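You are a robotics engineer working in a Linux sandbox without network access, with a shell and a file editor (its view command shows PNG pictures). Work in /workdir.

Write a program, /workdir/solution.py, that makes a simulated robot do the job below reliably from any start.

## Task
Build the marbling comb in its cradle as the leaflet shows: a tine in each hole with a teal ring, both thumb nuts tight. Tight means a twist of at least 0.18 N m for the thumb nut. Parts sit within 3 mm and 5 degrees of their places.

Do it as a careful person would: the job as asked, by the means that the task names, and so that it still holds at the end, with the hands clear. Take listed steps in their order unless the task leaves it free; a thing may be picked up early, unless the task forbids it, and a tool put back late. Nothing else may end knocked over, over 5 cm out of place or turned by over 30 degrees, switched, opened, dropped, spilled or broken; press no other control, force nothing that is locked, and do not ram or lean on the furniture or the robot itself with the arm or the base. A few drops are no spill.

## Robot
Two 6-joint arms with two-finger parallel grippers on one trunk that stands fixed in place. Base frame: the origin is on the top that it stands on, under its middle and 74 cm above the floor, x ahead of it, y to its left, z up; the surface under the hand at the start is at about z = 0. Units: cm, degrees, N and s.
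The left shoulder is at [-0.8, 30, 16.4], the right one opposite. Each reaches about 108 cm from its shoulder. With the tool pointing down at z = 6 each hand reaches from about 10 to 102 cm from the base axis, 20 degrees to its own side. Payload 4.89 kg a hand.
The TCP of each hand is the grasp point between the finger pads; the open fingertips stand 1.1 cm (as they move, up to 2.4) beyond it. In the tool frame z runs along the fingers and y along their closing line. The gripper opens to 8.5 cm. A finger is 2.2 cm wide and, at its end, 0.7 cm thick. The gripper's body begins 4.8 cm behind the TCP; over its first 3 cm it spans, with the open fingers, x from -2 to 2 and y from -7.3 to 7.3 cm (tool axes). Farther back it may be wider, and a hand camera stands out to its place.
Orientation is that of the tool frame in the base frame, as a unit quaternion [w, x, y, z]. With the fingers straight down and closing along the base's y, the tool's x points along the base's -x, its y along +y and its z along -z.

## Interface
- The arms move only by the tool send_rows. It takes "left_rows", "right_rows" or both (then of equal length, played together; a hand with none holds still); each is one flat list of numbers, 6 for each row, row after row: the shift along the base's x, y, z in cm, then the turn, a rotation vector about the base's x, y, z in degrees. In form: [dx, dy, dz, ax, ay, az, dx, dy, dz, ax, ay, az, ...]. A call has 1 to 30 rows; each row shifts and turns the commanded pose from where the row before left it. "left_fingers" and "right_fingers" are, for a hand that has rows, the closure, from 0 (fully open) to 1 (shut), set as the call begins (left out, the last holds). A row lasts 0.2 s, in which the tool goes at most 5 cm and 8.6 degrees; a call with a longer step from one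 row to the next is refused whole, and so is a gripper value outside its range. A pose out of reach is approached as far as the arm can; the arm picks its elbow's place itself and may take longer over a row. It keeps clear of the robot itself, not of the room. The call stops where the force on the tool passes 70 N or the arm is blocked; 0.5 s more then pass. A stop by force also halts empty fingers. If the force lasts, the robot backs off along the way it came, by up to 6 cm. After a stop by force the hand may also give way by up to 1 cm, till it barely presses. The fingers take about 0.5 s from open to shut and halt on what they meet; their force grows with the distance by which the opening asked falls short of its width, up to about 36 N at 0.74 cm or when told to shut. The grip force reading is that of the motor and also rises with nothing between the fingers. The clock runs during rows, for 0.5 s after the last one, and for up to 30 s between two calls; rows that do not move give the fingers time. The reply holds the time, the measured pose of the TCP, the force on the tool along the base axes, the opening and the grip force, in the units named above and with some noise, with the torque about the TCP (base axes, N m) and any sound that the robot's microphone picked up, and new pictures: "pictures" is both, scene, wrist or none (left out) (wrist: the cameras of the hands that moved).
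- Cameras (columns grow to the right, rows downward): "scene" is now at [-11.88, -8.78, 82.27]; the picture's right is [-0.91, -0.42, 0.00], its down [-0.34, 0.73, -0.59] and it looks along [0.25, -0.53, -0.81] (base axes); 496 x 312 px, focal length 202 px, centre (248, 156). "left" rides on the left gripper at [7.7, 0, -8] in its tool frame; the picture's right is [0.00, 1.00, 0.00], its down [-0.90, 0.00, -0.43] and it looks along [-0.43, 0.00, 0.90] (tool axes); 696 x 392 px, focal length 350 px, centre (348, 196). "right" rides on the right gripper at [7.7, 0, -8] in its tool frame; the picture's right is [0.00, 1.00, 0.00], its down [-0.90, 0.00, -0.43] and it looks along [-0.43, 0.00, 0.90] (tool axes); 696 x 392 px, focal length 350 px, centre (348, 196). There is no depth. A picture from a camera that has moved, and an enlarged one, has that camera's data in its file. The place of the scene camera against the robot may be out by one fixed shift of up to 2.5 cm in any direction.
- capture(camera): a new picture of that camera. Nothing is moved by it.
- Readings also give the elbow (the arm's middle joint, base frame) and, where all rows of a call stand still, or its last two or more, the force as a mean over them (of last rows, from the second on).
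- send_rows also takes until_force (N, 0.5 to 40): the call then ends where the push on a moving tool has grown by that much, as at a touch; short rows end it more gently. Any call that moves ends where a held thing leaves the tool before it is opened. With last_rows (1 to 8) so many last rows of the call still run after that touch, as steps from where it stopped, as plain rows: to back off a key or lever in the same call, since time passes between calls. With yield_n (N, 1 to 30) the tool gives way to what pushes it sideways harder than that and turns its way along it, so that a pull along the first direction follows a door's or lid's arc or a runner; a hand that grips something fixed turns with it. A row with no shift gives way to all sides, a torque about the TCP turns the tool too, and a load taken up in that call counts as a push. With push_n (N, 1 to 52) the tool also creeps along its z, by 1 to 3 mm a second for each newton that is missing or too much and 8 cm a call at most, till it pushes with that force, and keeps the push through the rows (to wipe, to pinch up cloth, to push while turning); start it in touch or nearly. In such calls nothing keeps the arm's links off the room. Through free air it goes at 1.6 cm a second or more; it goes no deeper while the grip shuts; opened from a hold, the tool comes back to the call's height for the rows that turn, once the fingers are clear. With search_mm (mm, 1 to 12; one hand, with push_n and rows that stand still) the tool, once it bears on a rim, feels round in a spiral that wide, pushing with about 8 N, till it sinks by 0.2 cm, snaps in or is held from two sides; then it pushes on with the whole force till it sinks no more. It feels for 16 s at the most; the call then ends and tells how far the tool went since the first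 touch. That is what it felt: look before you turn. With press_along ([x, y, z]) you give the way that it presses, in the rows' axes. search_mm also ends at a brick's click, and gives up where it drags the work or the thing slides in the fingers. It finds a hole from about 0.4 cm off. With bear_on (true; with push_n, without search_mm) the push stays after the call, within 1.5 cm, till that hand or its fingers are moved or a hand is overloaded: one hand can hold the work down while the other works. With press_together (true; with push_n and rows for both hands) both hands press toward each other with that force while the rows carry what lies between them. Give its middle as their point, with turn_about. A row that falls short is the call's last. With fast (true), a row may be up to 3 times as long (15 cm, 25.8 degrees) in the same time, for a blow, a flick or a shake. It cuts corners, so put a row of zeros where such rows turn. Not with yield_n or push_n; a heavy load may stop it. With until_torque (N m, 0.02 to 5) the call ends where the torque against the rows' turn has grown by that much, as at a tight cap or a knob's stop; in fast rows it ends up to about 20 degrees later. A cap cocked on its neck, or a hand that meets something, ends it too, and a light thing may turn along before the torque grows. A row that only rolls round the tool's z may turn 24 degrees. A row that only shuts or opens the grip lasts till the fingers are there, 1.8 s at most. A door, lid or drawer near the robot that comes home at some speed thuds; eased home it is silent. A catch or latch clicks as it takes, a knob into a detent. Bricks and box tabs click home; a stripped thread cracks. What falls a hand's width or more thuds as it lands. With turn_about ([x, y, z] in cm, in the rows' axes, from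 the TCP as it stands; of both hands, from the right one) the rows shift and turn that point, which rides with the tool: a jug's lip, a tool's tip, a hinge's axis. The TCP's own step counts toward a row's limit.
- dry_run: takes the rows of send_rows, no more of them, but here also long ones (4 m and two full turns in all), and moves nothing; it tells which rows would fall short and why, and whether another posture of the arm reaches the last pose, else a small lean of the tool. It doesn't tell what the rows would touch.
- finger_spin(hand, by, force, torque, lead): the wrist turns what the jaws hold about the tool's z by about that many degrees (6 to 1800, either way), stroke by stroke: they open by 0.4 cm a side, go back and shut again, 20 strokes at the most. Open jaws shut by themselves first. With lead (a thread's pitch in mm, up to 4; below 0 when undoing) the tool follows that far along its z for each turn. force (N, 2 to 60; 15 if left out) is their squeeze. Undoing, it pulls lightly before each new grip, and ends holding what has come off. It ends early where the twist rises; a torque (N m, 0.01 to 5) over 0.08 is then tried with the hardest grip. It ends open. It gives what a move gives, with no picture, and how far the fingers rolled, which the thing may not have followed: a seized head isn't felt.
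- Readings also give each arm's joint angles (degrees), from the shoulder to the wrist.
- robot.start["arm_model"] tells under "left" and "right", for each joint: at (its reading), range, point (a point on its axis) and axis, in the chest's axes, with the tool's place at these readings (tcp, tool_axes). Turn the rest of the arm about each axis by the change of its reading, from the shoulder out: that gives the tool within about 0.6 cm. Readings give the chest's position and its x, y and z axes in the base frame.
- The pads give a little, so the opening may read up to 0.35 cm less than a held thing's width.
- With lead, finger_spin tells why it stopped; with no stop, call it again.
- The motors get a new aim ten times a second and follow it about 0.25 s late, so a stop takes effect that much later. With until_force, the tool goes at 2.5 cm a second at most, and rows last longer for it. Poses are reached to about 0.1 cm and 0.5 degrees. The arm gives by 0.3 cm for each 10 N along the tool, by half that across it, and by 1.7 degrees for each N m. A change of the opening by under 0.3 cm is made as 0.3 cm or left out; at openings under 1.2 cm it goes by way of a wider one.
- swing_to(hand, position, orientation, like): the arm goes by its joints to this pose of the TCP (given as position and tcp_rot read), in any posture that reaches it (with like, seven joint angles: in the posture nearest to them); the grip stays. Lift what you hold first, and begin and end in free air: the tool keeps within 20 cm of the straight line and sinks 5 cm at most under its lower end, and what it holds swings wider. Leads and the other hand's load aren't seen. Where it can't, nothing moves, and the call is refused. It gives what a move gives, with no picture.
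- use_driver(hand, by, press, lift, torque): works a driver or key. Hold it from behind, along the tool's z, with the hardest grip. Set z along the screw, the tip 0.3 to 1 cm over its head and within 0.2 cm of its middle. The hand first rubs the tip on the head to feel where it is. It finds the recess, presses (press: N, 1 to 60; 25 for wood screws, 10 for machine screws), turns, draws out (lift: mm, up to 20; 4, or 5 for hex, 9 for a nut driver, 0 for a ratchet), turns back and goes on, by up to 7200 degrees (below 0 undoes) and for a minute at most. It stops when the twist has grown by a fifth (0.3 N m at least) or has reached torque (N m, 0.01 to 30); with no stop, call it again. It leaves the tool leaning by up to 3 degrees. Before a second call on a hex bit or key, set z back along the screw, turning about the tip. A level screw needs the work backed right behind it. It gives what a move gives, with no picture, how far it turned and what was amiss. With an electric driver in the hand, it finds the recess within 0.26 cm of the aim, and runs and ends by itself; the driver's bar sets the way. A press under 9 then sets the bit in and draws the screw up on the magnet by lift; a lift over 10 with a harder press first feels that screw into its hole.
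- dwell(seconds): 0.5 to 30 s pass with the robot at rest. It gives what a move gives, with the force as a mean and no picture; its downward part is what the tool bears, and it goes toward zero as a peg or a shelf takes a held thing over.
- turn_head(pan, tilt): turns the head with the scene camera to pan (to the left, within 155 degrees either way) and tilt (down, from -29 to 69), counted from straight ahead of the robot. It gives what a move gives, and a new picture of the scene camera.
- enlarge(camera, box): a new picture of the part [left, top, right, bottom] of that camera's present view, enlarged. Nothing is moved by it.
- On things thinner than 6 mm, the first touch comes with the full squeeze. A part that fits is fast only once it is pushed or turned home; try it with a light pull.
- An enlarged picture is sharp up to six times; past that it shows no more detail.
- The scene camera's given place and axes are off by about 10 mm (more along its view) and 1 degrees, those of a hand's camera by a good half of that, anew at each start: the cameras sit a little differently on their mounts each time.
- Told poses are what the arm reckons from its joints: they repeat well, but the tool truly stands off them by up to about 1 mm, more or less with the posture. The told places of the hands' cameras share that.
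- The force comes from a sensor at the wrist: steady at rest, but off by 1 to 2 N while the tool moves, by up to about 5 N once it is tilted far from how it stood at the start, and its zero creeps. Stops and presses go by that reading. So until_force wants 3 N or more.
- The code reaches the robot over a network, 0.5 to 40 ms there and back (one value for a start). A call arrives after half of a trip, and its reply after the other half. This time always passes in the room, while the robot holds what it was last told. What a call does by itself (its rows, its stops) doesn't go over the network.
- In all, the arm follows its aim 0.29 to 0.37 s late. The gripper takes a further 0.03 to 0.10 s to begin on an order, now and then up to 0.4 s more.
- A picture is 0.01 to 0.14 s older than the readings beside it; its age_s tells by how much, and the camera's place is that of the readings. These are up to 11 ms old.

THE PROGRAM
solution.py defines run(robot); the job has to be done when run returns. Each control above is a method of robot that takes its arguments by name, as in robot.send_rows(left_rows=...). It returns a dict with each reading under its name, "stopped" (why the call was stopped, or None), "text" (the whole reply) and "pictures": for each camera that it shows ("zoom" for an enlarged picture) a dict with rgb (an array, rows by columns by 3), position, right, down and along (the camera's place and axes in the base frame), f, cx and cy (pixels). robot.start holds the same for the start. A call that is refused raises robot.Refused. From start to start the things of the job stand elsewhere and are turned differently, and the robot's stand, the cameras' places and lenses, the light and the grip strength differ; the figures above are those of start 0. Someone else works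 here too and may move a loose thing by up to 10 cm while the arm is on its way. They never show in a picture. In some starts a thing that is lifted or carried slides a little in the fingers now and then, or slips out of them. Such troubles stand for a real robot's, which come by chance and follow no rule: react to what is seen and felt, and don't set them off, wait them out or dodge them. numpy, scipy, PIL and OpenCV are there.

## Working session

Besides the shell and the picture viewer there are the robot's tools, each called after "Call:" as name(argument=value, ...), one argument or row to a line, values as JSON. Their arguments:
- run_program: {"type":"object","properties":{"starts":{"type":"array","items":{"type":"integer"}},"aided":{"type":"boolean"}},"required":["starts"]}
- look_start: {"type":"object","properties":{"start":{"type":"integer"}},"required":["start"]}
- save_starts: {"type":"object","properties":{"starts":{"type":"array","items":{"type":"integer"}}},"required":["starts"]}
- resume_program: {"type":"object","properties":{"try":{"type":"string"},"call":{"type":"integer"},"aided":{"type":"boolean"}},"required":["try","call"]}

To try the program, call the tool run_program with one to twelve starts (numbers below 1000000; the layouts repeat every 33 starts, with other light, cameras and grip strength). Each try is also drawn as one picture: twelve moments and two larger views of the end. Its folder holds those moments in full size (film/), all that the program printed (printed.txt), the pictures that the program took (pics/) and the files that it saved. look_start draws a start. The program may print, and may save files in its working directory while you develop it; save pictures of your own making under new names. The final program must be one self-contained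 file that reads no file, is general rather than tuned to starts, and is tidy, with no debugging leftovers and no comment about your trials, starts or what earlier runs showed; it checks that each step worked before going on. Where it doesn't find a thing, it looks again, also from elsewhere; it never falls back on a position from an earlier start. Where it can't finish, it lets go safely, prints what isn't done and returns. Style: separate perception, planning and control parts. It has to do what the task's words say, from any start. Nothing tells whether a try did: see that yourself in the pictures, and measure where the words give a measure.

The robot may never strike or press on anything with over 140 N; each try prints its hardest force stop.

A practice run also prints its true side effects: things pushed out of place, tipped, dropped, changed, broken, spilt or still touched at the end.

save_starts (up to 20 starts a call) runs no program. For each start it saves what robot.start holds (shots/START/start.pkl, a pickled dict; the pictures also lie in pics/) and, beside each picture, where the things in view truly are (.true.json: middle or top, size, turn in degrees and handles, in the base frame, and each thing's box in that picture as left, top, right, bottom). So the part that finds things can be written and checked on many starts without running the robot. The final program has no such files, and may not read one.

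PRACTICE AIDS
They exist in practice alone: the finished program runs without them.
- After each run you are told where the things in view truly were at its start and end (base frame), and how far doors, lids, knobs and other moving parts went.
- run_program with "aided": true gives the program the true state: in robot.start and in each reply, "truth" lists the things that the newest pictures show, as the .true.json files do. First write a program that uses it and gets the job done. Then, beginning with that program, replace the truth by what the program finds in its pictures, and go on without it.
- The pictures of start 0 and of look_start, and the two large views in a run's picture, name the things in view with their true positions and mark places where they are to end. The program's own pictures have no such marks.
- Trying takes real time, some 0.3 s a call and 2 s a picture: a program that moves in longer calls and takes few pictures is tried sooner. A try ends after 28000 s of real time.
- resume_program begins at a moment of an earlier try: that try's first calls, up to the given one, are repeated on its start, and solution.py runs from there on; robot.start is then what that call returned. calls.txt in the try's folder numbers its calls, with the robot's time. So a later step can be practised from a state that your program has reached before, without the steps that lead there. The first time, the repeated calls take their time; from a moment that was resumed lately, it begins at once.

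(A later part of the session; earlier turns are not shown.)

```bash
cd /workdir/dev && cat parts/50_planning.py
```

```text
# =============================================================================
# Planning
# =============================================================================

# Room is told in four figures: what the robot's own limits leave, the gap from the arm to the things,
# the gap from the held part to the things, and the height of hand and part over the travel floor.
CLOSE = np.array([0.0, 0.12, -np.inf, -np.inf])
TRAVEL = np.array([1.5, 2.0, 2.0, 0.0])
AMPLE = 6.0  # more room than this is not told apart
LOW_FLOOR, HIGH_FLOOR = 7.0, 29.0  # over the job's loose things, and over whatever else may stand about
SWING = np.array([1.0, 1.0, 0.7, 0.5, 0.45, 0.25])  # about how far the hand goes for a degree of each joint
TUCKED = np.array([[0, -15, 100, 85, 90, 0], [0, -40, 110, 70, 90, 0]], float)
LEANS = np.array([0, 12, -12, 22, -22, 32, -32, 42, -42, 52], float)
CORNER_LEANS, CORNER_BITE = np.array([24.0, 34, 44]), 0.52  # and how far under a lying head's middle the pads reach
HOVER = 2.0  # a held part is aimed from this far over its seat
STAND_OFF = 9.0  # the empty hand comes and goes along its own axis, and looks from this far back
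STOP_OVER_COST = 8.0
MIDDLE = np.array([34.0, 0.0, 0.0])  # where both arms reach with ease
LONGEST_STROKE = 210.0


@dataclass
class Rig:
    """An arm as it is to move: its opening, and the part that it holds with its pose in the tool frame."""

    side: str
    opening: float
    kind: Kind = None
    held: np.ndarray = None


@dataclass
class Move:
    """One carry: which hand takes the part, how (the tool's pose in the part's frame), and where to."""

    cost: float
    side: str
    grip: np.ndarray
    seat: Seat


@dataclass
class Stroke:
    """How a nut is turned: which hand, its pose from the nut's foot at the stroke's start, and how far it turns."""

    cost: float
    side: str
    grip: np.ndarray
    arc: float


@cache
def grips(kind, to_carry=True):
    """The tool's poses, in a part's frame, in which it can be held, and what each costs.

    A round part is carried only so that the camera sees past it to its seat.  A tine can also be
    held by the very corner of the pads, which leaves the fingers clear of the table as it lies.
    """
    lean, offset = grid(LEANS[(LEANS > -15) | (kind.period > 0) | (not to_carry)], kind.hold.offsets)
    slant, low_corner = np.radians(np.abs(lean)), np.interp(np.abs(lean), [0, 20, 45], [1.1, 0.6, 0.3])
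    tips = vec(offset + np.sign(lean) * (1.1 * np.cos(slant) - low_corner), 0, kind.hold.lowest + 1.1 * np.sin(slant))
    poses = shift(*tips.T) @ tool_axes(0, lean)
    costs = (lean / np.where(lean < 0, 16, 25)) ** 2 + 0.3 * np.abs(offset)
    if kind is TINE:
        slant = np.radians(90 - LYING_TILT - CORNER_LEANS)
        tips = shift(1.1 - CORNER_BITE / 2 / np.sin(slant), 0, CORNER_BITE / 2 / np.cos(slant))
        poses = np.concatenate([poses, shift(z=HEAD) @ tool_axes(0, CORNER_LEANS) @ tips])
        costs = np.concatenate([costs, 2 + ((CORNER_LEANS - 34) / 20) ** 2])
    poses = poses @ shift(z=-finger_reach(kind.hold.width))
    centres, radii = hand_shape(kind.hold.opening).moved(poses).spheres()
    clear = np.min([box.distance(centres) - radii for box in kind.boxes], (0, 2)) > 0.2
    return poses[clear], costs[clear]


def turns(kind):
    """The turns about its upright that leave a part as it is."""
    return turn(z=np.arange(0, 360, kind.period or 15))


def swing(start, end):
    return norm((end - start) * SWING)


class Planner:
    """Chooses postures and routes from what is known of the robot and the table."""

    def __init__(self, body, world):
        self.body, self.world, self.rest, self.known = body, world, {}, {}
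        self.failed = []  # parts, and moves that did not work out with them

    def idle(self, side):
        """The posture of the other arm while this one works."""
        return self.rest.get(OTHER[side], self.body.joints(OTHER[side]))

    def room(self, rig, joints, idle=None):
        """The four figures of room for each posture; idle is the other arm's posture, if not the present one."""
        joints = np.asarray(joints, float)
        room = np.full(joints.shape[:-1] + (4,), -np.inf)
        arm, other = ARMS[rig.side], OTHER[rig.side]
        able = arm.slack(np.nan_to_num(joints)) > -1
        if not able.any():
            return room
        joints, idle = joints[able], self.body.joints(other) if idle is None else idle
        tool, links = arm.pose(joints), arm.links(joints)
        idle_tool, idle_opening = ARMS[other].pose(idle), self.body.opening(other)
        hand = hand_keep_out(rig.opening).moved(tool)
        beside = HEAD_COLUMN + ARMS[other].links(idle)
        rest_of_robot = beside + hand_keep_out(idle_opening).moved(idle_tool)
        limits = [arm.slack(joints), (hand + links[arm.WRIST]).gaps(links[arm.ROOT]).min(-1) - KEEP_OUT,
                  (hand + links[arm.MOVING]).gaps(rest_of_robot).min(-1) - KEEP_OUT]
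        hand = hand_shape(rig.opening).moved(tool)
        limits.append(10 * (self.gap(links[arm.SHOULDERS]) - 0.15))
        arm_gap = np.minimum(self.gap(hand), self.gap(links[arm.OUTER]) - 0.8)
        load_gap, height = np.full(len(joints), AMPLE), self.height(hand)
        if rig.kind:
            load = rig.kind.hold.rods.moved(tool @ np.broadcast_to(rig.held, able.shape + (4, 4))[able])
            robot = links[arm.ROOT] + beside + hand_shape(idle_opening).moved(idle_tool)
            limits.append(2 * (load.gaps(robot).min(-1) - 0.3))
            load_gap, height = self.gap(load), np.minimum(height, self.height(load))
        room[able] = np.stack([np.min(limits, 0), arm_gap, load_gap, height], -1)
        return room

    def gap(self, rods):
        """The least gap from the rods to the table and the things on it."""
        centres, radii = rods.spheres()
        gaps = np.minimum(centres[..., 2] - radii, AMPLE)
        for thing in self.world.things:
            near = norm(centres - thing.middle()) < radii + 1.3 * thing.kind.size + AMPLE
            points, sizes = centres[near], np.broadcast_to(radii, near.shape)[near]
            if len(points):
                gaps[near] = np.min([gaps[near]] + [box.distance(points) - sizes for box in thing.boxes()], 0)
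        return gaps.min(-1)

    def height(self, rods):
        """How far the rods stay over the travel floor, which is low only round the job's things."""
        ends, radii = np.concatenate([rods.a, rods.b], -2), np.tile(rods.radius, 2)
        away = np.full(ends.shape[:-1], np.inf)
        for thing in self.world.things if self.rest else ():
            if thing.kind is not LEAFLET:
                away = np.minimum(away, norm((ends - thing.middle())[..., :2]) - thing.kind.size)
        return (ends[..., 2] - radii - np.interp(away, [16, 30], [LOW_FLOOR, HIGH_FLOOR])).min(-1)

    # ---- routes ----

    def route(self, rig, goal):
        """Postures that lead from the present one to the goal in straight legs of the joints, or None."""
        arm = ARMS[rig.side]
        ends = np.stack([self.body.joints(rig.side), goal])
        ends_room = np.maximum(self.room(rig, ends), -20)

        def passable(joints):
            easing = ends_room - 0.1 + 0.12 * swing(joints[:, None], ends)[..., None]
            return (self.room(rig, joints) >= np.minimum(easing.min(1), TRAVEL)).all(-1)

        def leg_is_free(start, end):
            return passable(np.linspace(start, end, int(swing(start, end) / 1.5) + 3)[1:-1]).all()

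        if leg_is_free(*ends):
            return [goal]
        line = arm.pose(np.linspace(*ends, 5))
        outward = unit((origin(line) - arm.foot) * [1, 1, 0])
        stops = [arm.joints(shift(*(out * outward + up * UP).T) @ line)
                 for out, up in ((0, 4), (0, 10), (0, 22), (7, 4), (12, 12), (-10, 10), (-20, 22))]
        headings = np.concatenate([ends[:, 0], np.arange(ends[:, 0].min() - 30, ends[:, 0].max() + 31, 30)])
        heading, posture, roll = grid(headings, range(len(TUCKED)), ends[:, 5])
        stops.append(TUCKED[posture] + np.outer(heading, np.eye(6)[0]) + np.outer(roll, np.eye(6)[5]))
        stops = np.concatenate(stops)
        stops = np.concatenate([ends, stops[(self.room(rig, stops) >= TRAVEL).all(-1)]])
        lengths, checked = swing(stops[:, None], stops) + 8, set()
        lengths[0, 1] = 0
        for _ in range(250):
            before, way = dijkstra(lengths, indices=0, return_predecessors=True)[1], [1]
            if before[1] < 0:
                break
            while way[0]:
                way.insert(0, before[way[0]])
            for leg in zip(way, way[1:]):
                if leg not in checked and not leg_is_free(*stops[list(leg)]):
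                    lengths[leg] = 0
                    break
                checked.add(leg)
            else:
                return list(stops[way[1:]])
        return None

    def choose_rests(self):
        """For each arm, the folded posture in which it is least in the other one's way."""
        places = np.concatenate([carry(self.world.all(CRADLE)[0].pose, dots([-10, -5, 0, 5, 10], [0], 12))]
                                + [[thing.middle() + 6 * UP] for thing in self.world.things if thing.kind.hold])
        place, yaw, lean = grid(range(len(places)), np.arange(0, 360, 45), (0, 25))
        chosen = {}
        for side, arm in ARMS.items():
            working = ARMS[OTHER[side]]
            joints = working.joints(shift(*places[place].T) @ tool_axes(yaw, lean))
            joints = joints[working.slack(np.nan_to_num(joints)) > 0]
            busy = working.links(joints)[arm.MOVING] + hand_keep_out(4).moved(working.pose(joints))
            rests = TUCKED[0] + np.outer(np.arange(-165, 166, 15), np.eye(6)[0])
            rests = rests[(self.room(Rig(side, FULL_OPENING), rests, TUCKED[0] - [90, 0, 0, 0, 0, 0]) >= TRAVEL).all(-1)]
            gaps = [np.minimum(busy.gaps(arm.links(rest) + hand_keep_out(4).moved(arm.pose(rest))).min(-1), 6).sum()
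                    for rest in rests]
            chosen[side] = rests[np.argmax(np.array(gaps) / max(len(joints), 1) - 0.0005 * np.abs(rests[:, 0]))]
        self.rest = chosen

    def sweep(self, side):
        """The headings between which the arm's shoulder can turn from its rest without meeting a thing."""
        arm, headings = ARMS[side], np.arange(-180.0, 181, 2)
        links = arm.links(TUCKED[0] + np.outer(headings, np.eye(6)[0]))
        barred, rest = headings[self.gap(links[arm.SHOULDERS]) < 0.3], self.rest[side][0]
        return barred[barred < rest].max(initial=-180) - 3, barred[barred > rest].min(initial=180) + 3

    # ---- viewpoints ----

    def viewpoints(self, sides, points, weights, distance, unlike=()):
        """Hands and postures whose camera sees the most of the weighted points, the best first.

        Postures in which the tool is turned like one of the unlike poses count less.
        """
        aims, left = [], weights.copy()
        while len(aims) < 10 and left.max() > 0.05 * weights.max():
            aims.append(points[left.argmax()])
            left[norm(points - aims[-1]) < 0.3 * distance] = 0
        aims.append(np.average(points, axis=0, weights=weights))
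        aim, yaw, slope = grid(range(len(aims)), np.arange(0, 360, 30), (0, 18, 36))
        axes = (tool_axes(yaw, slope - 25.5) @ CAMERA)[:, :3, :3]
        tools = frame(axes, np.array(aims)[aim] - distance * axes[:, :, 2]) @ inverse(CAMERA)
        leaflets, choices = [box for thing in self.world.all(LEAFLET) for box in thing.boxes()], []
        for side in sides:
            arm, other, idle = ARMS[side], ARMS[OTHER[side]], self.idle(side)
            rig, joints = Rig(side, self.body.opening(side)), arm.joints(tools)
            low, high = self.sweep(side) if self.rest else (-180, 180)
            fine = ((self.room(rig, joints, idle) >= TRAVEL + [0.5, 0.5, 0, 0]).all(-1)
                    & (joints[:, 0] > low) & (joints[:, 0] < high))
            joints, poses = joints[fine], tools[fine]
            in_tool = carry(inverse(poses), points)
            x, y, z = np.moveaxis(carry(inverse(CAMERA), in_tool), -1, 0)
            seen = (np.abs(x) < 0.88 * z) & (np.abs(y) < 0.48 * z) & (norm(vec(x, y, z)) < 1.5 * distance)
            for box in finger_boxes(rig.opening):
                seen &= ~box.blocks(origin(CAMERA), in_tool)
            worth = 1 / (1 + swing(self.body.joints(side), joints) / 400)
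            for pose in unlike:
                worth = worth * np.clip(norm(step_between(pose, poses)[:, 3:]) / 110, 0.05, 1)
            in_the_way = HEAD_COLUMN + other.links(idle, arm.VISIBLE) + hand_shape(4)[8:].moved(other.pose(idle))
            for k in np.argsort(-(seen @ weights) * worth)[:50]:
                links = in_the_way + arm.links(joints[k], arm.VISIBLE)[arm.ROOT]
                clear = ~hidden(origin(poses[k] @ CAMERA), points[seen[k]], leaflets, links)
                choices.append((weights[seen[k]] @ clear * worth[k], side, joints[k]))
        return [choice[1:] for choice in sorted(choices, key=lambda choice: -choice[0]) if choice[0] > 0]

    # ---- carries ----

    def strain(self, side, kind, tools, held, rise, stand_off=STAND_OFF):
        """What it costs to work at each pose of the tool; infinite where it cannot be done.

        The empty hand needs its stand-off behind the pose, the loaded one a rise above it.
        """
        arm, idle, (low, high) = ARMS[side], self.idle(side), self.sweep(side)
        joints = arm.joints(np.stack([tools, tools @ shift(z=-stand_off), shift(z=rise) @ tools]))
        with np.errstate(invalid="ignore"):
            fine = ((swing(joints[:1], joints) < 45) & (joints[..., 0] > low) & (joints[..., 0] < high)).all(0)
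        room = np.full(tools.shape[:-2] + (4,), np.inf)
        for stage, loaded in zip(joints, (False, False, True)):
            load = (kind, np.broadcast_to(held, tools.shape)[fine]) if loaded else ()
            room[fine] = np.minimum(room[fine], self.room(Rig(side, kind.hold.opening, *load), stage[fine], idle))
            fine &= (room >= CLOSE).all(-1)
        cost = 6 * np.clip(1 - room[..., 0] / 3.2, 0, 1) ** 2 + 2 * np.clip(1 - room[..., 1] / 0.6, 0, 1) ** 2
        return np.where(fine, cost, np.inf)

    def ways(self, side, kind, pose, rise):
        """What it costs to hold a part at that pose, for each of its grips and turns."""
        key = (side, kind, rise, np.array([pose] + [thing.pose for thing in self.world.things]).tobytes())
            holds = grips(kind)[0][:, None]
            self.known[key] = self.strain(side, kind, pose @ turns(kind) @ holds, inverse(holds), rise)

    def moves(self, part, seat):
        """The carries that take the part straight to the seat, the best first."""
        kind, moves = part.kind, []
        holds, costs = grips(kind)
        for side in SIDES:
            with self.world.supposing(without=[part]):
                takes = self.ways(side, kind, part.pose, lift_for(part))
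                if not np.isfinite(takes).any():
                    continue
                puts = np.min([self.ways(side, kind, shift(z=fall) @ seat.pose, seat.depth + HOVER) + fall / 2
                               for fall in seat.falls], 0)
            reach = swing(self.body.joints(side), ARMS[side].joints(part.pose @ turns(kind) @ holds[:, None]))
            totals = takes + np.nan_to_num(reach) / 250 + (costs + puts.min(1))[:, None]
            for failed in [move for tried, move in self.failed if tried is part and move.side == side]:
                totals += 1.5 * (norm(step_between(failed.grip, turns(kind) @ holds[:, None])[..., 3:]) < 25)
            moves += [Move(totals[g, t], side, turns(kind)[t] @ holds[g], seat)
                      for g, t in np.argwhere(np.isfinite(totals))]
        return sorted(moves, key=lambda move: move.cost)

    def cost(self, part, seat):
        return min([move.cost for move in self.moves(part, seat)[:1]], default=np.inf)

    def can_take(self, part):
        """Whether a hand can take the part up without much strain."""
        with self.world.supposing(without=[part]):
            return any((self.ways(side, part.kind, part.pose, lift_for(part)).min(1) + grips(part.kind)[1]).min()
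                       < STOP_OVER_COST for side in SIDES)

    def free_seats(self, part, near):
        """Places where the part can be set down for a while: in a holder, then on the table near that point."""
        kind, bare = part.kind, self.world.bare
        seats = [seat for holder in self.world.all(HOLDER) if kind is TINE for seat in holder_seats(holder)]
        middles = bare[(bare[:, :2] % 2 == 0).all(1)]
        place, heading = grid(range(len(middles)), kind.headings(15 if kind.period else 30))
        poses, rods = flat(*middles[place, :2].T, heading), kind.hold.rods.moved(kind.rest)
        patch = dots(*(np.arange(axis.min() - 1.5, axis.max() + 1.6) for axis in np.concatenate([rods.a, rods.b]).T[:2]), 0)
        poses = poses[np.isin(np.round(carry(poses, patch)) @ [1000, 1, 0], bare @ [1000, 1, 0]).mean(1) > 0.95]
        centres, radii = rods.moved(poses).spheres()
        gaps = np.min([(box.distance(centres) - radii).min(-1) for box in self.world.boxes(but=[part])], 0)
        variety = np.random.default_rng(0).exponential(12, len(poses))
        ranks = norm((origin(poses) - near)[:, :2]) + 8 * np.clip(3.5 - gaps, 0, None) + variety
        poses = poses[[k for k in np.argsort(ranks) if gaps[k] > 1.3]]
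        return ([seat for seat in seats if not self.world.occupant(seat)]
                + [Seat(None, pose @ kind.rest, falls=(0.0, 0.2)) for pose in poses[:70]])

    def stop_overs(self, part, seats, built=()):
        """Carries to places from which the part can go on to each of the seats, once those parts are built in."""
        found, ahead = [], origin(seats[0].pose)
        for count, stop in enumerate(self.free_seats(part, ahead + 20 * unit(MIDDLE - ahead))):
            with self.world.supposing(without=[part]), self.world.supposing_built(built):
                onward = max(self.cost(Thing(part.kind, stop.local, stop.base), seat) for seat in seats)
            if np.isfinite(onward):
                found += [Move(move.cost + onward, move.side, move.grip, stop) for move in self.moves(part, stop)[:2]]
            if found and min(move.cost for move in found) < 2 * grips(part.kind)[1][-1] * (part.kind is TINE) + 3 + 0.2 * count:
                break
        return sorted(found, key=lambda move: move.cost)

    def options(self, part, seat, patience):
        """Carries that bring the part on toward the seat: straight ones up to that cost, stop-overs, the rest."""
        straight = self.moves(part, seat)
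        yield from [move for move in straight if move.cost < patience][:10]
        yield from self.stop_overs(part, [seat])[:8]
        yield from [move for move in straight if move.cost >= patience][:10]

    def pairs(self, parts, seats):
        """Which part is to go to which seat, as cost, part and seat; the easiest first."""
        with self.world.supposing(without=[part for part in parts if part.kind is TINE]):
            costs = np.array([[min(self.cost(part, seat), 3 * STOP_OVER_COST) for seat in seats] for part in parts])
        pairs = [(costs[p, s], parts[p], seats[s]) for p, s in zip(*linear_sum_assignment(costs))]
        return sorted(pairs, key=lambda pair: pair[0])

    def puts(self, rig, seat):
        """How the held part can be turned in the seat, and from what height it is let go; the best first."""
        turned, fall = grid(range(len(turns(rig.kind))), seat.falls)
        turned = turns(rig.kind)[turned]
        tools = shift(z=fall) @ seat.pose @ turned @ inverse(rig.held)
        costs = (self.strain(rig.side, rig.kind, tools, rig.held, seat.depth + HOVER) + fall
                 + np.nan_to_num(swing(self.body.joints(rig.side), ARMS[rig.side].joints(tools))) / 250)
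        return [(turned[k], fall[k]) for k in np.argsort(costs) if np.isfinite(costs[k])]

    def strokes(self, seat):
        """Ways to turn a nut clockwise on that stud, the best first."""
        (holds, costs), step, strokes = grips(NUT, to_carry=False), 7.5, []
        down = shift(*origin(seat.pose) + (NUT_DOWN - seat.local[2, 3]) * UP)
        axes = turn(z=-np.arange(0, 360, step)) @ holds[:, None]
        for side in SIDES:
            with self.world.supposing(without=[self.world.occupant(seat)]):
                turning, coming = (self.strain(side, NUT, down @ axes, inverse(holds[:, None]), NUT_CATCH, back)
                                   for back in (0.0, STAND_OFF))
            joints = ARMS[side].joints(down @ axes)
            smooth = np.nan_to_num(swing(joints, np.roll(joints, 1, 1)), nan=99) < 15
            worst = turning
            for count in range(1, int(LONGEST_STROKE / step) + 1):
                worst = np.maximum(worst, np.roll(np.where(smooth, turning, np.inf), -count, 1))
                totals = np.maximum(worst, np.roll(coming, -(count // 2), 1)) + 0.3 * costs[:, None] + 300 / (count * step)
                strokes += [Stroke(totals[g, t], side, axes[g, t], count * step)
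                            for g, t in enumerate(totals.argmin(1)) if np.isfinite(totals[g, t])]
        return sorted(strokes, key=lambda stroke: stroke.cost)


def lift_for(part):
    """How far a part has to be raised to be clear of where it sits."""
    return max(LOW_FLOOR + 0.5 - part.pose[2, 3], 3.0 if part.base is None else SHANK + 1.5 if part.kind is TINE else 4.0)
```

```bash
cd /workdir/dev && cat parts/60_control.py hook.py rec.py
```

```text
# =============================================================================
# Control
# =============================================================================

ROW_SHIFT, ROW_TURN, CALL_ROWS = 4.6, 8.0, 30


class Body:
    """The robot: its latest readings, its cameras, and the moves that it is given."""

    def __init__(self, robot):
        self.robot, self.state = robot, dict(robot.start)
        self.mounts = {side: np.zeros(6) for side in SIDES}  # how far each camera sits off its told place

    def call(self, control, **arguments):
        try:
            reply = getattr(self.robot, control)(**arguments)
        except self.robot.Refused as refusal:
            raise Failure(f"{control} was refused: {refusal}") from refusal
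        self.state.update(reply)
        return reply

    # ---- readings ----

    def pose(self, side):
        axes = Rotation.from_quat(np.roll(self.state[side + "_tcp_rot"], -1)).as_matrix()
        return frame(axes, self.state[side + "_position"])

    def joints(self, side):
        return np.delete(np.array(self.state[side + "_joint angles"], float), 2)

    def opening(self, side):
        return self.state[side + "_opening"]

    def holds(self, side, kind):
        return abs(self.opening(side) - kind.hold.width + 0.05) < 0.35 and self.state[side + "_grip_force"] > 6

    def wrench(self, side):
        """Force on the tool, and torque about the TCP."""
        return np.array(self.state[side + "_ft_force"], float), np.array(self.state[side + "_ft_torque"], float)

    # ---- cameras ----

    def view(self, side, picture, whole=None):
        arm, other = ARMS[side], OTHER[side]
        links = (HEAD_COLUMN + arm.links(self.joints(side), arm.VISIBLE)[arm.ROOT]
                 + ARMS[other].links(self.joints(other), arm.VISIBLE)
                 + hand_shape(self.opening(other)).moved(self.pose(other)))
        fingers = [box.moved(self.pose(side)) for box in finger_boxes(self.opening(side))]
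        picture = dict(picture, position=origin(self.pose(side) @ CAMERA))  # so that pictures and moves agree
        return View(side, picture, self.mounts[side], fingers, links, whole)

    def look(self, side):
        return self.view(side, self.call("capture", camera=side)["pictures"][side])

    def magnify(self, side, whole, points):
        """An enlarged picture of the part of the whole view that holds the points."""
        pixels = np.clip(whole.project(points), 0, whole.size)
        size = whole.size * np.clip((np.ptp(pixels, axis=0) / whole.size).max() + 0.03, 0.25, 1)
        corner = np.clip((pixels.min(0) + pixels.max(0) - size) / 2, 0, whole.size - size)
        box = [int(value) for value in (*corner, *(corner + size))]
        return self.view(side, self.call("enlarge", camera=side, box=box)["pictures"]["zoom"], whole)

    # ---- moves ----

    def rows(self, side, poses, start=None):
        return step_between(np.concatenate([[self.pose(side) if start is None else start], poses[:-1]]), poses)

    def follow(self, side, poses, opening=None, start=None, **options):
        """Takes the tool through the poses, one for each row; tells whether it was stopped.

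        The rows lead on from where the tool is, or from the start that it was last sent to.
        """
        rows = self.rows(side, np.asarray(poses), start)
        if opening is not None:
            options[side + "_fingers"] = float(np.clip(1 - opening / FULL_OPENING, 0, 1))
        for first in range(0, len(rows), CALL_ROWS):
            options[side + "_rows"] = rows[first:first + CALL_ROWS].ravel().tolist()
            stopped = self.call("send_rows", **options)["stopped"]
            if stopped and "left the tool" in stopped and not opening:
                raise Dropped(f"the part slipped from the {side} hand")
            if stopped:
                return True
        return False

    def set_fingers(self, side, opening):
        self.follow(side, [self.pose(side)], opening)

    def glide(self, side, goal, pace=1.0, **options):
        """A straight move at that share of the top speed; tells whether it was stopped."""
        start = self.pose(side)
        return self.follow(side, between(start, goal, eased(effort(step_between(start, goal)) / pace)), **options)

    def settle(self, side, goal):
        """Takes out what is left between the tool and the goal."""
        for _ in range(3):
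            left = step_between(self.pose(side), goal)
            if norm(left[:3]) < 0.04 and norm(left[3:]) < 0.25:
                return
            self.glide(side, goal, 0.5)
        if norm(left[:3]) > 0.5 or norm(left[3:]) > 2:
            raise Failure(f"the {side} hand falls short of its aim")

    def lower(self, side, goal, entry, touch):
        """Goes straight down to the goal or a touch, creeping at the end and at that height over it.

        Gives how far the tool stays short.
        """
        heights = [self.pose(side)[2, 3] - goal[2, 3]]
        while heights[-1] > 0:
            creep = heights[-1] < 0.5 or -0.5 < heights[-1] - entry < 0.6
            heights.append(max(0.0, heights[-1] - (0.1 if creep else 0.3)))
        self.follow(side, shift(z=heights[1:] or [0.0]) @ goal, until_force=touch)
        return self.pose(side)[2, 3] - goal[2, 3]

    def route_poses(self, side, route):
        arm, poses = ARMS[side], []
        for start, end in zip([self.joints(side)] + route, route):
            fine = np.linspace(start, end, 100)
            along = arm.pose(fine)
            spent = np.concatenate([[0], np.cumsum(effort(step_between(along[:-1], along[1:])) + 1e-6)])
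            shares = np.interp(eased(spent[-1]) * spent[-1], spent, np.linspace(0, 1, len(fine)))
            poses.append(arm.pose(start + shares[:, None] * (end - start)))
        return np.concatenate(poses)

    def travel(self, side, route, opening=None):
        poses = self.route_poses(side, route)
        if self.follow(side, np.concatenate([poses, poses[-1:]]), opening):
            raise Failure(f"the {side} arm was stopped on its way")
        if swing(self.joints(side), route[-1]) > 8:
            raise Failure(f"the {side} arm did not arrive")

    def can_follow(self, side, route, then=()):
        """Asks the robot whether it could go along the route, and from there straight through further poses."""
        poses = self.route_poses(side, route)
        picks = np.linspace(len(poses) - 1, 0, min(len(poses), CALL_ROWS - len(then)))[::-1]
        poses = np.array([*poses[np.round(picks).astype(int)], *then])
        try:
            return "every row is in reach" in self.call("dry_run", **{side + "_rows": self.rows(side, poses).ravel().tolist()})["text"]
        except Failure:
            return False


class Crank:
    """A hand at a nut, that turns clockwise about the nut's axis and sinks with its thread."""

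    def __init__(self, body, stroke, nut, centre):
        self.body, self.side, self.grip, self.arc = body, stroke.side, stroke.grip, stroke.arc
        self.nut, self.centre, self.angle, self.shut = nut, centre, stroke.arc / 2, False

    def tool(self, angle):
        return shift(*self.centre, self.nut.pose[2, 3]) @ turn(z=-angle) @ self.grip

    def turn_to(self, angle, **options):
        """Tells whether the turn was stopped."""
        start, pace = self.angle, 0.6 if self.shut else 1.0
        angles = start + (angle - start) * eased(abs(angle - start) / ROW_TURN / pace)
        sinking = np.minimum(PITCH * (angles - start) / 360, self.nut.local[2, 3] - NUT_DOWN) * self.shut
        stopped = self.body.follow(self.side, shift(z=-sinking) @ self.tool(angles), start=self.tool(start), **options)
        reached = self.arc / 2 + step_between(self.body.pose(self.side), self.tool(self.arc / 2))[5]
        self.angle = reached if stopped else angle
        self.nut.local = shift(z=-np.interp(self.angle, angles, sinking) * self.shut) @ self.nut.local
        return stopped

    def take_hold(self):
        self.turn_to(0)
        self.body.settle(self.side, self.tool(0))
        self.body.set_fingers(self.side, 0)
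        self.shut = True
        if not self.body.holds(self.side, NUT):
            raise Failure("the fingers missed the nut")

    def let_go(self):
        self.body.set_fingers(self.side, NUT.hold.opening)
        self.shut = False

    def twist(self, readings=1):
        """The torque about the nut's axis that the wrist feels, with the sensor's own offset."""
        twists = []
        for count in range(readings):
            if count:
                self.body.call("dwell", seconds=0.5)
            force, torque = self.body.wrench(self.side)
            lever = (origin(self.body.pose(self.side)) - vec(*self.centre, 0)) / 100
            twists.append(torque[2] + np.cross(lever, force)[2])
        return np.mean(twists)


def effort(steps):
    """How many rows each step takes at the top speed."""
    return np.maximum(norm(steps[..., :3]) / ROW_SHIFT, norm(steps[..., 3:]) / ROW_TURN)


def eased(rows):
    """How far along a move of that many full rows each row ends, if it starts and stops gently."""
    for count in range(1, int(rows) + 6):
        order = np.arange(count)
        sizes = np.minimum(1, np.minimum(0.5 * (order + 1), 0.3 * (count - order)))
        if sizes.sum() >= rows:
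            break
    return np.cumsum(sizes) / sizes.sum()




_run = run
def run(robot):
    import sys, traceback, pickle, time, builtins
    sys.path.insert(0, '/workdir/dev')
    from rec import Rec
    np.set_printoptions(suppress=True, linewidth=200, precision=2)
    robot = Rec(robot)
    def dev_print(*a):
        line = ' '.join(map(str, a))
        robot.out.write('## ' + line + '\n')
        if not line.startswith('   ') and not line[:1].isdigit():
            builtins.print(f"[{robot.n}] {line}")
    _run.__globals__['print'] = dev_print
    try:
        _run(robot)
    except Exception:
        dev_print(traceback.format_exc()[-900:])
    dev_print('END', robot.state['time'], 'cpu', round(time.process_time()))
    robot.save()
import pickle, numpy as np
class Rec:
    """wraps the robot, keeps the readings of each picture"""
    def __init__(s,robot): s._r=robot; s.start=robot.start; s.Refused=robot.Refused; s.log=[]; s.n=0; s.out=open('trace.txt','w',buffering=1); s.state={k:v for k,v in robot.start.items() if k not in('pictures','arm_model')}; s.first=dict(s.state)
    def __getattr__(s,name):
        f=getattr(s._r,name)
        def g(**k):
            s.n+=1; r=f(**k); s.state.update({a:b for a,b in r.items() if a!='pictures'}); st=s.state
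            if name in('capture','enlarge'): s.log.append((name,k['camera'],dict(s.state)))
            line=f"{s.n} {st['time']:.1f} {name}"
            for side in('left','right'):
                if side+'_rows' in k and name=='send_rows':
                    R=np.reshape(k[side+'_rows'],(-1,6))
                    line+=f" {side[0]} n{len(R)} d{R.sum(0).round(2).tolist()} {({a:round(b,2) for a,b in k.items() if 'rows' not in a}) or ''} p{st[side+'_position']} F{st[side+'_ft_force']} T{st[side+'_ft_torque']} o{st[side+'_opening']} g{st[side+'_grip_force']} {('TOUCH' if 'as much as was asked' in (r['stopped'] or '') else (r['stopped'] or ''))}"
            snd=[l for l in r['text'].split('\n') if 'sound' in l.lower() or 'heard' in l.lower()]
            s.out.write(line.replace(', ',' ')+(' '+' '.join(snd)[:80] if snd else '')+'\n')
            return r
        return g
    def save(s): pickle.dump((s.first,s.log),open('states.pkl','wb'))
```

```bash
cd /workdir/dev && sed -n 1,290p parts/70_job.py
```

```text
# =============================================================================
# Job
# =============================================================================

TABLE = dots(np.arange(-8, 81, 4), np.arange(-108, 109, 4), 0)  # where things are looked for
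PROBES = 0.16 * np.array([(0, 0), (1, 0), (-1, 0), (0, 1), (0, -1), (2, 0), (-2, 0), (1, 1), (-1, -1), (1, -1), (-1, 1),
                          (3, 0), (-3, 0)])  # where a part is offered, in turn: along the pads and across them
RUN_DOWN = NUT_DOWN + 0.7 * PITCH  # so far a nut turns freely
WANTED_TWIST, PROVEN_TWIST = 0.36, 0.26  # a nut is turned up to the one, and is tight if it bears the other


class Mover:
    """Brings the arms to postures, one at a time, by planned routes that the robot has confirmed."""

    def __init__(self, body, planner):
        self.body, self.planner = body, planner

    def go(self, rig, joints, then=()):
        """Tells whether there was a way to the posture, and on through the further poses."""
        route = self.planner.route(rig, joints)
        if route is None or not self.body.can_follow(rig.side, route, then):
            print("   no way", route is None, self.body.state["text"][:250] if route is not None else joints.round())
            return False
        self.body.travel(rig.side, route)
        return True

    def empty(self, side):
        return Rig(side, self.body.opening(side))

    def park(self, side):
        rest = self.planner.rest.get(side)
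        return rest is None or swing(self.body.joints(side), rest) < 3 or self.go(self.empty(side), rest)

    def prepare(self, side, opening=None):
        """Gets the other arm out of this one's way, and sets this one's fingers."""
        if not (self.park(OTHER[side]) or self.park(side) and self.park(OTHER[side])):
            raise Failure(f"the {OTHER[side]} arm finds no way to its rest")
        if opening and abs(self.body.opening(side) - opening) > 0.3:
            self.body.set_fingers(side, opening)

    def look_at(self, points, distance, weights=None, sides=SIDES, unlike=()):
        weights = np.ones(len(points)) if weights is None else weights
        for side, joints in self.planner.viewpoints(sides, points, weights, distance, unlike)[:12]:
            self.prepare(side)
            if self.go(self.empty(side), joints):
                return self.body.look(side)
        raise Failure("no camera can be brought to the place")


class Scout:
    """Finds the things and keeps the world true to the pictures."""

    def __init__(self, body, world, mover):
        self.body, self.world, self.mover = body, world, mover

    def likely_places(self):
        """Weights for the table's points: high before the hands, low far from them."""
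        middle = np.mean([self.body.robot.start[side + "_position"] for side in SIDES], 0) * [0, 1, 0] + [28, 0, 0]
        weights = np.exp(-norm((TABLE - middle) / [32, 48, 1]) ** 4) + 0.02 * np.exp(-norm(TABLE - middle) / 60)
        return weights * np.all([norm(TABLE - arm.foot) > 9 for arm in ARMS.values()], 0)

    def survey(self):
        """Looks about till every part is found; then finds the cameras' mounts from closer looks."""
        stock, weights, followed = Stock(), self.likely_places(), []
        views = [self.body.look(side) for side in SIDES]
        for _ in range(16):
            for view in views:
                stock.add(view)
                self.world.things = stock.things()
                weights[view.sees(TABLE, self.world.boxes()) & (norm(TABLE - origin(view.pose)) < 75)] *= 0.15
            if len(self.world.things) == sum(WANTED.values()):
                break
            for box in self.world.boxes():
                weights[box.distance(TABLE) < 1] = 0
            leads = [lead for lead in stock.leads() if all(norm(lead[0] - done) > 3 for done in followed)]
            if leads and len(stock.views) > 3 + 2 * len(followed):
                followed.append(leads[0][0])
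                views = [self.mover.look_at(leads[0], 42)]
            else:
                views = [self.mover.look_at(TABLE, 50, weights)]
        else:
            raise Failure("not all parts were found")
        stock.calibrate(self.body.mounts)
        self.mover.planner.choose_rests()
        for side in sorted(SIDES, key=lambda side: side != views[-1].side):
            self.calibrate(stock, side)
        self.world.bare = stock.bare_table()
        for holder in self.world.all(HOLDER):
            self.world.things += [Thing(TINE, seat.local, holder) for seat in holder_seats(holder)]

    def calibrate(self, stock, side):
        things = [thing for thing in self.world.things if thing.kind.period == 180]
        points = [carry(thing.pose, oblong(*2 * thing.kind.boxes[0].half[:2], 2)) for thing in things]
        weights = np.repeat([3.0 if thing.kind is SPINE else 1.0 for thing in things], 4)
        poses = []
        while len(poses) < 5:
            stock.add(self.mover.look_at(np.concatenate(points), 30, weights, [side], poses))
            poses.append(self.body.pose(side))
            self.world.things = stock.things()
            doubt = stock.calibrate(self.body.mounts)[side]
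            print("   mount", side, self.body.mounts[side].round(2), round(doubt, 3))
            if len(poses) > 1 and doubt < 0.05:
                return

    def others(self, thing):
        return self.world.boxes(but=[thing])

    def confirm(self, thing, view):
        """Fits a thing that stands loose anew; searches for it and fails if it is no longer about there."""
        before = thing.pose
        found = fit([view], thing.kind, before, 0.3 if thing.kind is TINE else 0.6, ON_TABLE, self.others(thing))
        print("   confirm", thing.kind.name, round(found.shown, 2), round(found.in_view, 2), step_between(before, found.pose).round(2))
        if found.shown < 0.7 or found.in_view < 0.25:
            self.search(thing, origin(before), view)
        else:
            thing.put(found.pose)
        if not same_place(thing.kind, before, thing.pose, 1.0) or found.shown < 0.7:
            raise Moved(f"the {thing.kind.name} is not where it was")

    def as_seen(self, views, seat, guess, boxes=()):
        """The seat's pose by these pictures of its base, which takes out their camera's own small errors."""
        if seat.base is None:
            return guess
        base = fit(views, seat.base.kind, guess @ inverse(seat.local), 0.3, NEARLY_KNOWN,
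                   self.others(seat.base) + list(boxes), seat.local @ shift(z=seat.depth))
        print("   base", round(base.shown, 2), round(base.in_view, 2), step_between(guess, base.pose @ seat.local).round(2))
        return base.pose @ seat.local if base.shown > 0.5 else guess

    def sits(self, part, view):
        """Whether the picture shows the part where the world has it."""
        pose = self.as_seen([view], Seat(part.base, part.local), part.pose)
        if part.base is None:
            found = fit([view], part.kind, pose, 0.3 if part.kind is TINE else 0.6, ON_TABLE, self.others(part))
            print("   lies", round(found.shown, 2), round(found.in_view, 2), step_between(pose, found.pose).round(2))
            if found.worth > 0:
                part.put(found.pose)
            return found.worth > 0
        if part.kind is TINE:
            return shows_tine(view, pose, self.others(part))
        found = fit([view], part.kind, pose, 0.5, ANY_WAY * (1 if part.kind.period else 0.2), self.others(part))
        ends = [(x * part.kind.size * 0.8, 0, 0) for x in (-1, 1)] if part.kind.period else [(0, 0, 0.7)]
        off = carry(found.pose, ends) - carry(pose, ends)
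        print("   seated", round(found.shown, 2), round(found.in_view, 2), step_between(pose, found.pose).round(2), off.round(2).ravel())
        return found.shown > 0.55 and norm(off).max() < 0.75 and np.abs(off[:, 2]).max() < 0.4

    def inspect(self, parts):
        """Looks whether the parts are all in their seats; one that is not is searched for."""
        points, poses = np.concatenate([carry(part.pose, part.kind.solids[0].corners) for part in parts]), []
        for _ in range(3):
            view = self.mover.look_at(points, 26, unlike=poses)
            poses.append(self.body.pose(view.side))
            parts = [part for part in parts if not self.sits(part, view)]
            if not parts:
                return
        self.search(parts[0], origin(parts[0].pose))
        raise Failure(f"a {parts[0].kind.name} was not in its place")

    def find(self, part, seats, near):
        """Finds a part whose place is in doubt: in one of the seats, or else lying about near that point."""
        if part not in self.world.things:
            self.world.things.append(part)
        for seat in seats:
            part.base, part.local = seat.base, seat.local
            if self.sits(part, self.mover.look_at(carry(part.pose, np.concatenate([s.corners for s in part.kind.solids[:1]])), 24)):
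                return
        self.search(part, near)

    def search(self, thing, near, view=None):
        """Finds a thing again: round that point, then farther off."""
        weights = np.exp(-(norm((TABLE - near)[:, :2]) / 11) ** 2) + 0.003 * self.likely_places()
        with self.world.supposing(without=[t for t in self.world.things if thing in (t, t.base)]):
            for _ in range(10):
                view = view or self.mover.look_at(TABLE, 36, weights)
                for found in spot(view, thing.kind, boxes=self.world.boxes()):
                    if found.worth > LEAST_WORTH and not in_conflict(thing.kind, found, self.world.things):
                        thing.base, thing.local = None, found.pose
                        return
                weights[view.sees(TABLE, self.world.boxes()) & (norm(TABLE - origin(view.pose)) < 60)] *= 0.2
                view = None
        raise Failure(f"the {thing.kind.name} was not found again")

    def read_rings(self, spine):
        points, poses = carry(spine.pose, vec(*np.transpose(HOLES), SPINE_TOP)), []
        for _ in range(4):
            view = self.mover.look_at(points, 24, unlike=poses)
            poses.append(self.body.pose(view.side))
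            holes = ringed_holes(view, Thing(SPINE, fit([view], SPINE, spine.pose, 0.4, NEARLY_KNOWN, self.others(spine)).pose))
            if holes:
                return holes
        raise Failure("the rings could not be read")


class Carrier:
    """Takes parts and puts them in their seats."""

    def __init__(self, body, world, planner, mover, scout):
        self.body, self.world, self.planner, self.mover, self.scout = body, world, planner, mover, scout

    def bring(self, part, seat):
        """Gets the part into the seat, by way of a stop-over if need be."""
        patience = STOP_OVER_COST
        for _ in range(8):
            if self.world.occupant(seat) is part:
                return
            if self.carry(part, self.planner.options(part, seat, patience)):
                patience = np.inf
        raise Failure(f"the {part.kind.name} could not be put in its place")

    def carry(self, part, moves):
        """Makes the first of the moves that the robot can make, and tells whether it went as planned.

        If not, the part is left lying and the world knows where.
        """
        move = next((move for move in moves if self.approach(part, move)), None)
        if move is None:
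            raise Failure(f"no hand can carry the {part.kind.name}")
        print(f"{self.body.state['time']:.0f} carry", part.kind.name, move.side, round(move.cost, 1), origin(part.pose).round(1), origin(move.seat.pose).round(1))
        seats, rig = [move.seat, Seat(part.base, part.local)], None
        try:
            rig = self.take(part, move)
            self.put(part, rig, move.seat)
            return True
        except Failure as failure:
            print(f"Trying again, as {failure}.")
            if not isinstance(failure, (Dropped, Moved)):
                self.planner.failed.append((part, move))
        if part not in self.world.things and rig and self.body.holds(move.side, part.kind):
            self.put_away(part, rig)
        if part not in self.world.things:
            near = origin(self.body.pose(move.side))
            self.let_go(move.side, part.kind)
            self.scout.find(part, [seat for seat in seats if seat.base and norm((origin(seat.pose) - near)[:2]) < 6], near)
        return False

    def put_away(self, part, rig):
        """Sets the held part down in a free place."""
        for seat in self.planner.free_seats(part, origin(self.body.pose(rig.side))):
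            try:
                if part not in self.world.things and self.planner.puts(rig, seat):
                    self.put(part, rig, seat)
            except Dropped:
                return
            except Failure as failure:
                print(f"Trying elsewhere, as {failure}.")
        if part not in self.world.things:
            tool = self.body.pose(rig.side)
            self.body.glide(rig.side, shift(z=-tool[2, 3]) @ tool, 0.1, until_force=5)

    def let_go(self, side, kind):
        self.body.set_fingers(side, kind.hold.opening)
        self.body.glide(side, self.body.pose(side) @ shift(z=-STAND_OFF), 0.3)

    def approach(self, part, move):
        """Goes to the stand-off over the part, if the robot confirms both ends of the move."""
        side, seat, arm = move.side, move.seat, ARMS[move.side]
        self.mover.prepare(side, part.kind.hold.opening)
        with self.world.supposing(without=[part]):
            places = self.planner.puts(Rig(side, part.kind.hold.width, part.kind, inverse(move.grip)), seat)[:2]
        for tool in [shift(z=fall) @ seat.pose @ turned @ move.grip for turned, fall in places]:
            route = self.planner.route(self.mover.empty(side), arm.joints(shift(z=seat.depth + HOVER) @ tool))
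            if route is not None and self.body.can_follow(side, route, [tool, tool @ shift(z=-STAND_OFF)]):
                tool = part.pose @ move.grip
                return self.mover.go(self.mover.empty(side), arm.joints(tool @ shift(z=-STAND_OFF)),
                                     [tool, shift(z=lift_for(part)) @ tool])
            print("   put not confirmed", route is None, self.body.state["text"][:250])
        return False

    def take(self, part, move):
        body, side, kind = self.body, move.side, part.kind
        for back in (5.0, 0.0):
            view = body.look(side)
            self.scout.confirm(part.base or part, view)
            pose = self.scout.as_seen([view], Seat(part.base, part.local), part.pose)
            if kind is TINE and part.base and shows_tine(view, pose, self.scout.others(part)) is False:
                body.glide(side, body.pose(side) @ shift(z=back - 5.0), 0.3)
                self.scout.find(part, [Seat(part.base, part.local)], origin(pose))
                raise Failure("the tine did not show in its holder")
            tool = pose @ move.grip
            if body.glide(side, tool @ shift(z=-back), 0.3, **({} if back else {"until_force": 7})):
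                body.glide(side, tool @ shift(z=-STAND_OFF), 0.4)
                raise Failure(f"the fingers met something on their way to the {kind.name}")
        body.settle(side, tool)
        body.set_fingers(side, 0)
        if not body.holds(side, kind):
            self.let_go(side, kind)
            raise Failure(f"the fingers missed the {kind.name}")
        rig = Rig(side, kind.hold.width, kind, inverse(body.pose(side)) @ pose)
        self.world.things.remove(part)
        body.glide(side, shift(z=lift_for(part)) @ body.pose(side), 0.25)
        return rig
```

```bash
cd /workdir/dev && sed -n 290,540p parts/70_job.py
```

```text
        return rig

    def sight(self, rig, seat=None, seat_pose=None):
        """Looks where the part sits in the fingers; given a seat, also gives where that is."""
        body, side, kind = self.body, rig.side, rig.kind
        if not body.holds(side, kind):
            raise Dropped(f"the {kind.name} slipped from the {side} hand")
        views, tool = [body.look(side)], body.pose(side)
        if not kind.period:
            points = [carry(tool @ rig.held, solid.corners) for solid in kind.solids]
            if seat:
                points.append(carry(seat_pose, circle(1.2, seat.depth)))
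            views.append(body.magnify(side, views[0], np.concatenate(points)))
        found = fit_held(views[-1], kind, tool, rig.held)
        print("   held", round(found.shown, 2), round(found.in_view, 2), (step_between(rig.held, inverse(tool) @ found.pose)).round(2))
        if found.shown > 0.5:
            rig.held = inverse(tool) @ found.pose
        return self.scout.as_seen(views, seat, seat_pose, Thing(kind, tool @ rig.held).boxes()) if seat else seat_pose

    def hover(self, rig, seat):
        """Brings the held part over its seat; gives its turn and fall there, and the seat's pose as seen."""
        arm = ARMS[rig.side]
        for turned, fall in self.planner.puts(rig, seat)[:8]:
            down = shift(z=fall) @ seat.pose @ turned
            over = shift(z=seat.depth + HOVER) @ down
            beside = [shift(z=4) @ over @ shift(y=y) for y in (6, -6) if rig.kind.period and seat.base]
            beside.sort(key=lambda pose: -self.planner.room(rig, arm.joints(pose @ inverse(rig.held)))[0])
            for first in beside + [over]:
                tools = np.array([first, over, down]) @ inverse(rig.held)
                joints = arm.joints(tools[0])
                if (self.planner.room(rig, joints) >= CLOSE).all() and self.mover.go(rig, joints, tools[1:]):
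                    return turned, fall, self.sight(rig, seat, seat.pose)
        raise Failure(f"the {rig.kind.name} cannot be brought over its place")

    def put(self, part, rig, seat):
        body, side, kind = self.body, rig.side, rig.kind
        self.sight(rig)
        turned, fall, target = self.hover(rig, seat)
        entry = seat.depth - fall
        for along, across in PROBES:
            closing = unit(body.pose(side)[:3, 1] * [1, 1, 0])
            probe = shift(*(along * np.cross(closing, UP) + across * closing + fall * UP))
            for _ in range(3):
                tool = probe @ target @ turned @ inverse(rig.held)
                body.settle(side, shift(z=entry + 1.5) @ tool)
                target = self.sight(rig, None if kind.period else seat, target)
                tool, before = probe @ target @ turned @ inverse(rig.held), tool
                if norm(origin(tool @ rig.held) - origin(before @ rig.held)) < 0.15:
                    break
            body.settle(side, shift(z=entry + 1.5) @ tool)
            press = 0.0 if fall else 0.15
            short = body.lower(side, shift(z=-press) @ tool, entry + press, kind.hold.touch) - press
            print("   lowered", along, across, round(short, 2), body.wrench(side)[0])
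            if short < max(0.3, entry / 2, entry - 1.2):
                break
            body.glide(side, shift(z=1.5) @ body.pose(side), 0.3)
        else:
            raise Failure(f"the {kind.name} does not go into its place")
        self.let_go(side, kind)
        part.base, part.local = seat.base, seat.local @ turned if kind.period else seat.local
        self.world.things.append(part)
        if not self.scout.sits(part, body.look(side)):
            self.scout.find(part, [Seat(part.base, part.local)], origin(part.pose))


class Tightener:
    """Screws the nuts down in strokes, turning the hand about the stud."""

    def __init__(self, body, world, planner, mover):
        self.body, self.world, self.planner, self.mover = body, world, planner, mover

    def approach(self, nut, stroke):
        self.mover.prepare(stroke.side, NUT.hold.opening)
        angles = stroke.arc * np.array([4, 3, 2, 1, 0, 2, 4, 5, 6, 7, 8]) / 8
        tools = shift(*origin(nut.pose)) @ turn(z=-angles) @ stroke.grip
        return self.mover.go(self.mover.empty(stroke.side), ARMS[stroke.side].joints(tools[0] @ shift(z=-STAND_OFF)), tools)

    @contextmanager
    def at(self, seat):
        """Brings a hand to the nut on that stud, and takes it away again afterwards."""
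        body, nut = self.body, self.world.occupant(seat)
        stroke = next((stroke for stroke in self.planner.strokes(seat)[:12] if self.approach(nut, stroke)), None)
        if stroke is None:
            raise Failure("no hand can turn the nut")
        side = stroke.side
        print(f"{body.state['time']:.0f} screw", side, stroke.arc, round(stroke.cost, 1))
        view = body.magnify(side, body.look(side), carry(nut.pose, circle(2.0, 0.7)))
        found = fit([view], NUT, nut.pose, 0.3, NEARLY_KNOWN, self.world.boxes(but=[nut]))
        print("   nut", round(found.shown, 2), step_between(nut.pose, found.pose).round(2))
        crank = Crank(body, stroke, nut, origin(found.pose if found.shown > 0.6 else nut.pose)[:2])
        try:
            if body.glide(side, crank.tool(crank.angle), 0.3, until_force=8):
                raise Failure("the fingers met something on their way to the nut")
            yield crank
        finally:
            crank.let_go()
            crank.turn_to(stroke.arc / 2)
            body.glide(side, body.pose(side) @ shift(z=-STAND_OFF), 0.3)

    @staticmethod
    def way_left(nut):
        """By how many degrees the nut can still be spun freely."""
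        angle = (nut.local[2, 3] - RUN_DOWN) / PITCH * 360
        return angle if angle > 20 else 0

    def run_down(self, seat):
        """Spins the nut down to just over the bar."""
        with self.at(seat) as crank:
            while left := self.way_left(crank.nut):
                crank.take_hold()
                if crank.turn_to(min(crank.arc, left), until_torque=0.3):
                    return
                print("   stroke", round(crank.angle), self.body.wrench(crank.side)[0], round(crank.twist(), 2))
                crank.let_go()

    def tighten(self, seat):
        """Turns the nut on in small steps, feeling its twist at rest after each."""
        with self.at(seat) as crank:
            arc = min(crank.arc, 90)
            idle, wanted = self.idle_twist(crank, arc), WANTED_TWIST
            for _ in range(int(7 * 360 / arc)):
                crank.take_hold()
                twists = [0.0]
                while crank.angle < arc and twists[-1] < wanted:
                    if crank.turn_to(min(crank.angle + (2 if twists[-1] > 0.12 else 4), arc)):
                        raise Failure("the hand was stopped as it turned the nut")
                    twists.append(crank.twist() - idle(crank.angle))
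                loaded = crank.twist(4) if twists[-1] >= wanted else -np.inf
                force = self.body.wrench(crank.side)[0]
                crank.let_go()
                proven = loaded - crank.twist(4 if twists[-1] >= wanted else 1)
                print("   steps", np.round(twists, 2), force, round(proven, 2))
                if proven >= PROVEN_TWIST:
                    return
                if max(twists) > PROVEN_TWIST:
                    wanted = max(wanted - 0.03, PROVEN_TWIST)
        raise Failure("the nut does not get tight")

    @staticmethod
    def idle_twist(crank, arc):
        """What the wrist's sensor reads along the stroke with the fingers open."""
        angles, twists = np.linspace(0, arc, 9), []
        for angle in angles:
            crank.turn_to(angle)
            twists.append(crank.twist())
        print("   idle", np.round(twists, 2))
        return np.polynomial.Polynomial.fit(angles[1:], twists[1:], 2)


class Job:
    def __init__(self, robot):
        self.body, self.world = Body(robot), World()
        self.planner = Planner(self.body, self.world)
        self.mover = Mover(self.body, self.planner)
        self.scout = Scout(self.body, self.world, self.mover)
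        self.carrier = Carrier(self.body, self.world, self.planner, self.mover, self.scout)
        self.tightener = Tightener(self.body, self.world, self.planner, self.mover)
        self.holes = None

    @property
    def spine(self):
        return self.world.all(SPINE)[0]

    def fetch_far_parts(self):
        """The comb will stand in the way of an arm's shoulder; parts out of reach by then are fetched first."""
        cradle = self.world.all(CRADLE)[0]
        spine = Thing(SPINE, spine_seat(cradle).local, cradle)
        bar = Thing(BAR, bar_seat(spine).local, spine)
        for kind, seats, built in ((BAR, [bar_seat(spine)], [spine]), (NUT, nut_seats(spine), [spine, bar]),
                                   (TINE, tine_seats(spine, [HOLES[0], HOLES[-1]]), [spine])):
            for part in self.world.all(kind):
                for _ in range(4):
                    with self.world.supposing_built(built):
                        if self.planner.can_take(part):
                            break
                    self.carrier.carry(part, self.planner.stop_overs(part, seats, built))

    def seat_spine(self):
        self.carrier.bring(self.spine, spine_seat(self.world.all(CRADLE)[0]))

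    def set_tines(self):
        self.holes = self.holes or self.scout.read_rings(self.spine)
        seats = tine_seats(self.spine, self.holes)
        if len(seats) > len(self.world.all(TINE)):
            raise Failure("there are more rings than tines")
        while empty := [seat for seat in seats if not self.world.occupant(seat)]:
            _, tine, seat = self.planner.pairs([t for t in self.world.all(TINE) if t.base is not self.spine], empty)[0]
            self.carrier.bring(tine, seat)
        self.scout.inspect([self.world.occupant(seat) for seat in seats])

    def lay_bar(self):
        self.carrier.bring(self.world.all(BAR)[0], bar_seat(self.spine))

    def studs(self):
        """The nuts' seats, first the one at which a hand has the least room."""
        return sorted(nut_seats(self.spine), key=lambda seat: -min([s.cost for s in self.planner.strokes(seat)], default=0))

    def start_nuts(self):
        """Both nuts go down to the bar before one is tightened, which would tip it."""
        studs = self.studs()
        for stud in studs:
            empty = [seat for seat in studs if not self.world.occupant(seat)]
            if empty and empty[0] is stud:
                loose = [nut for nut in self.world.all(NUT) if nut.base is not self.spine]
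                self.carrier.bring(next(nut for _, nut, seat in self.planner.pairs(loose, empty) if seat is stud), stud)
            if self.tightener.way_left(self.world.occupant(stud)):
                self.tightener.run_down(stud)

    def tighten_nuts(self):
        """The first nut is tried once more, as the second may settle the bar under it."""
        hard, easy = self.studs()
        for seat in (easy, hard, easy):
            self.tightener.tighten(seat)
        self.scout.inspect(self.world.all(BAR) + self.world.all(NUT))

    def steps(self):
        return {"find the parts": self.scout.survey, "fetch the far parts": self.fetch_far_parts,
                "seat the spine": self.seat_spine, "set the tines": self.set_tines, "lay the handle bar": self.lay_bar,
                "start the nuts": self.start_nuts, "tighten the nuts": self.tighten_nuts}

    def clear_hands(self):
        for side in SIDES * 2:
            try:
                self.mover.park(side)
            except Failure as failure:
                print(f"The {side} arm is not at rest, as {failure}.")


def succeeds(step, attempts=3):
    for _ in range(attempts):
        try:
            step()
            return True
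        except Failure as failure:
            print(f"A step failed, as {failure}.")
    return False


def run(robot):
    job = Job(robot)
    left = job.steps()
    for name, step in job.steps().items():
        if not succeeds(step):
            break
        del left[name]
    job.clear_hands()
    print(f"Not done: {', '.join(left)}." if left else "The comb is built and both nuts are tight.")
```

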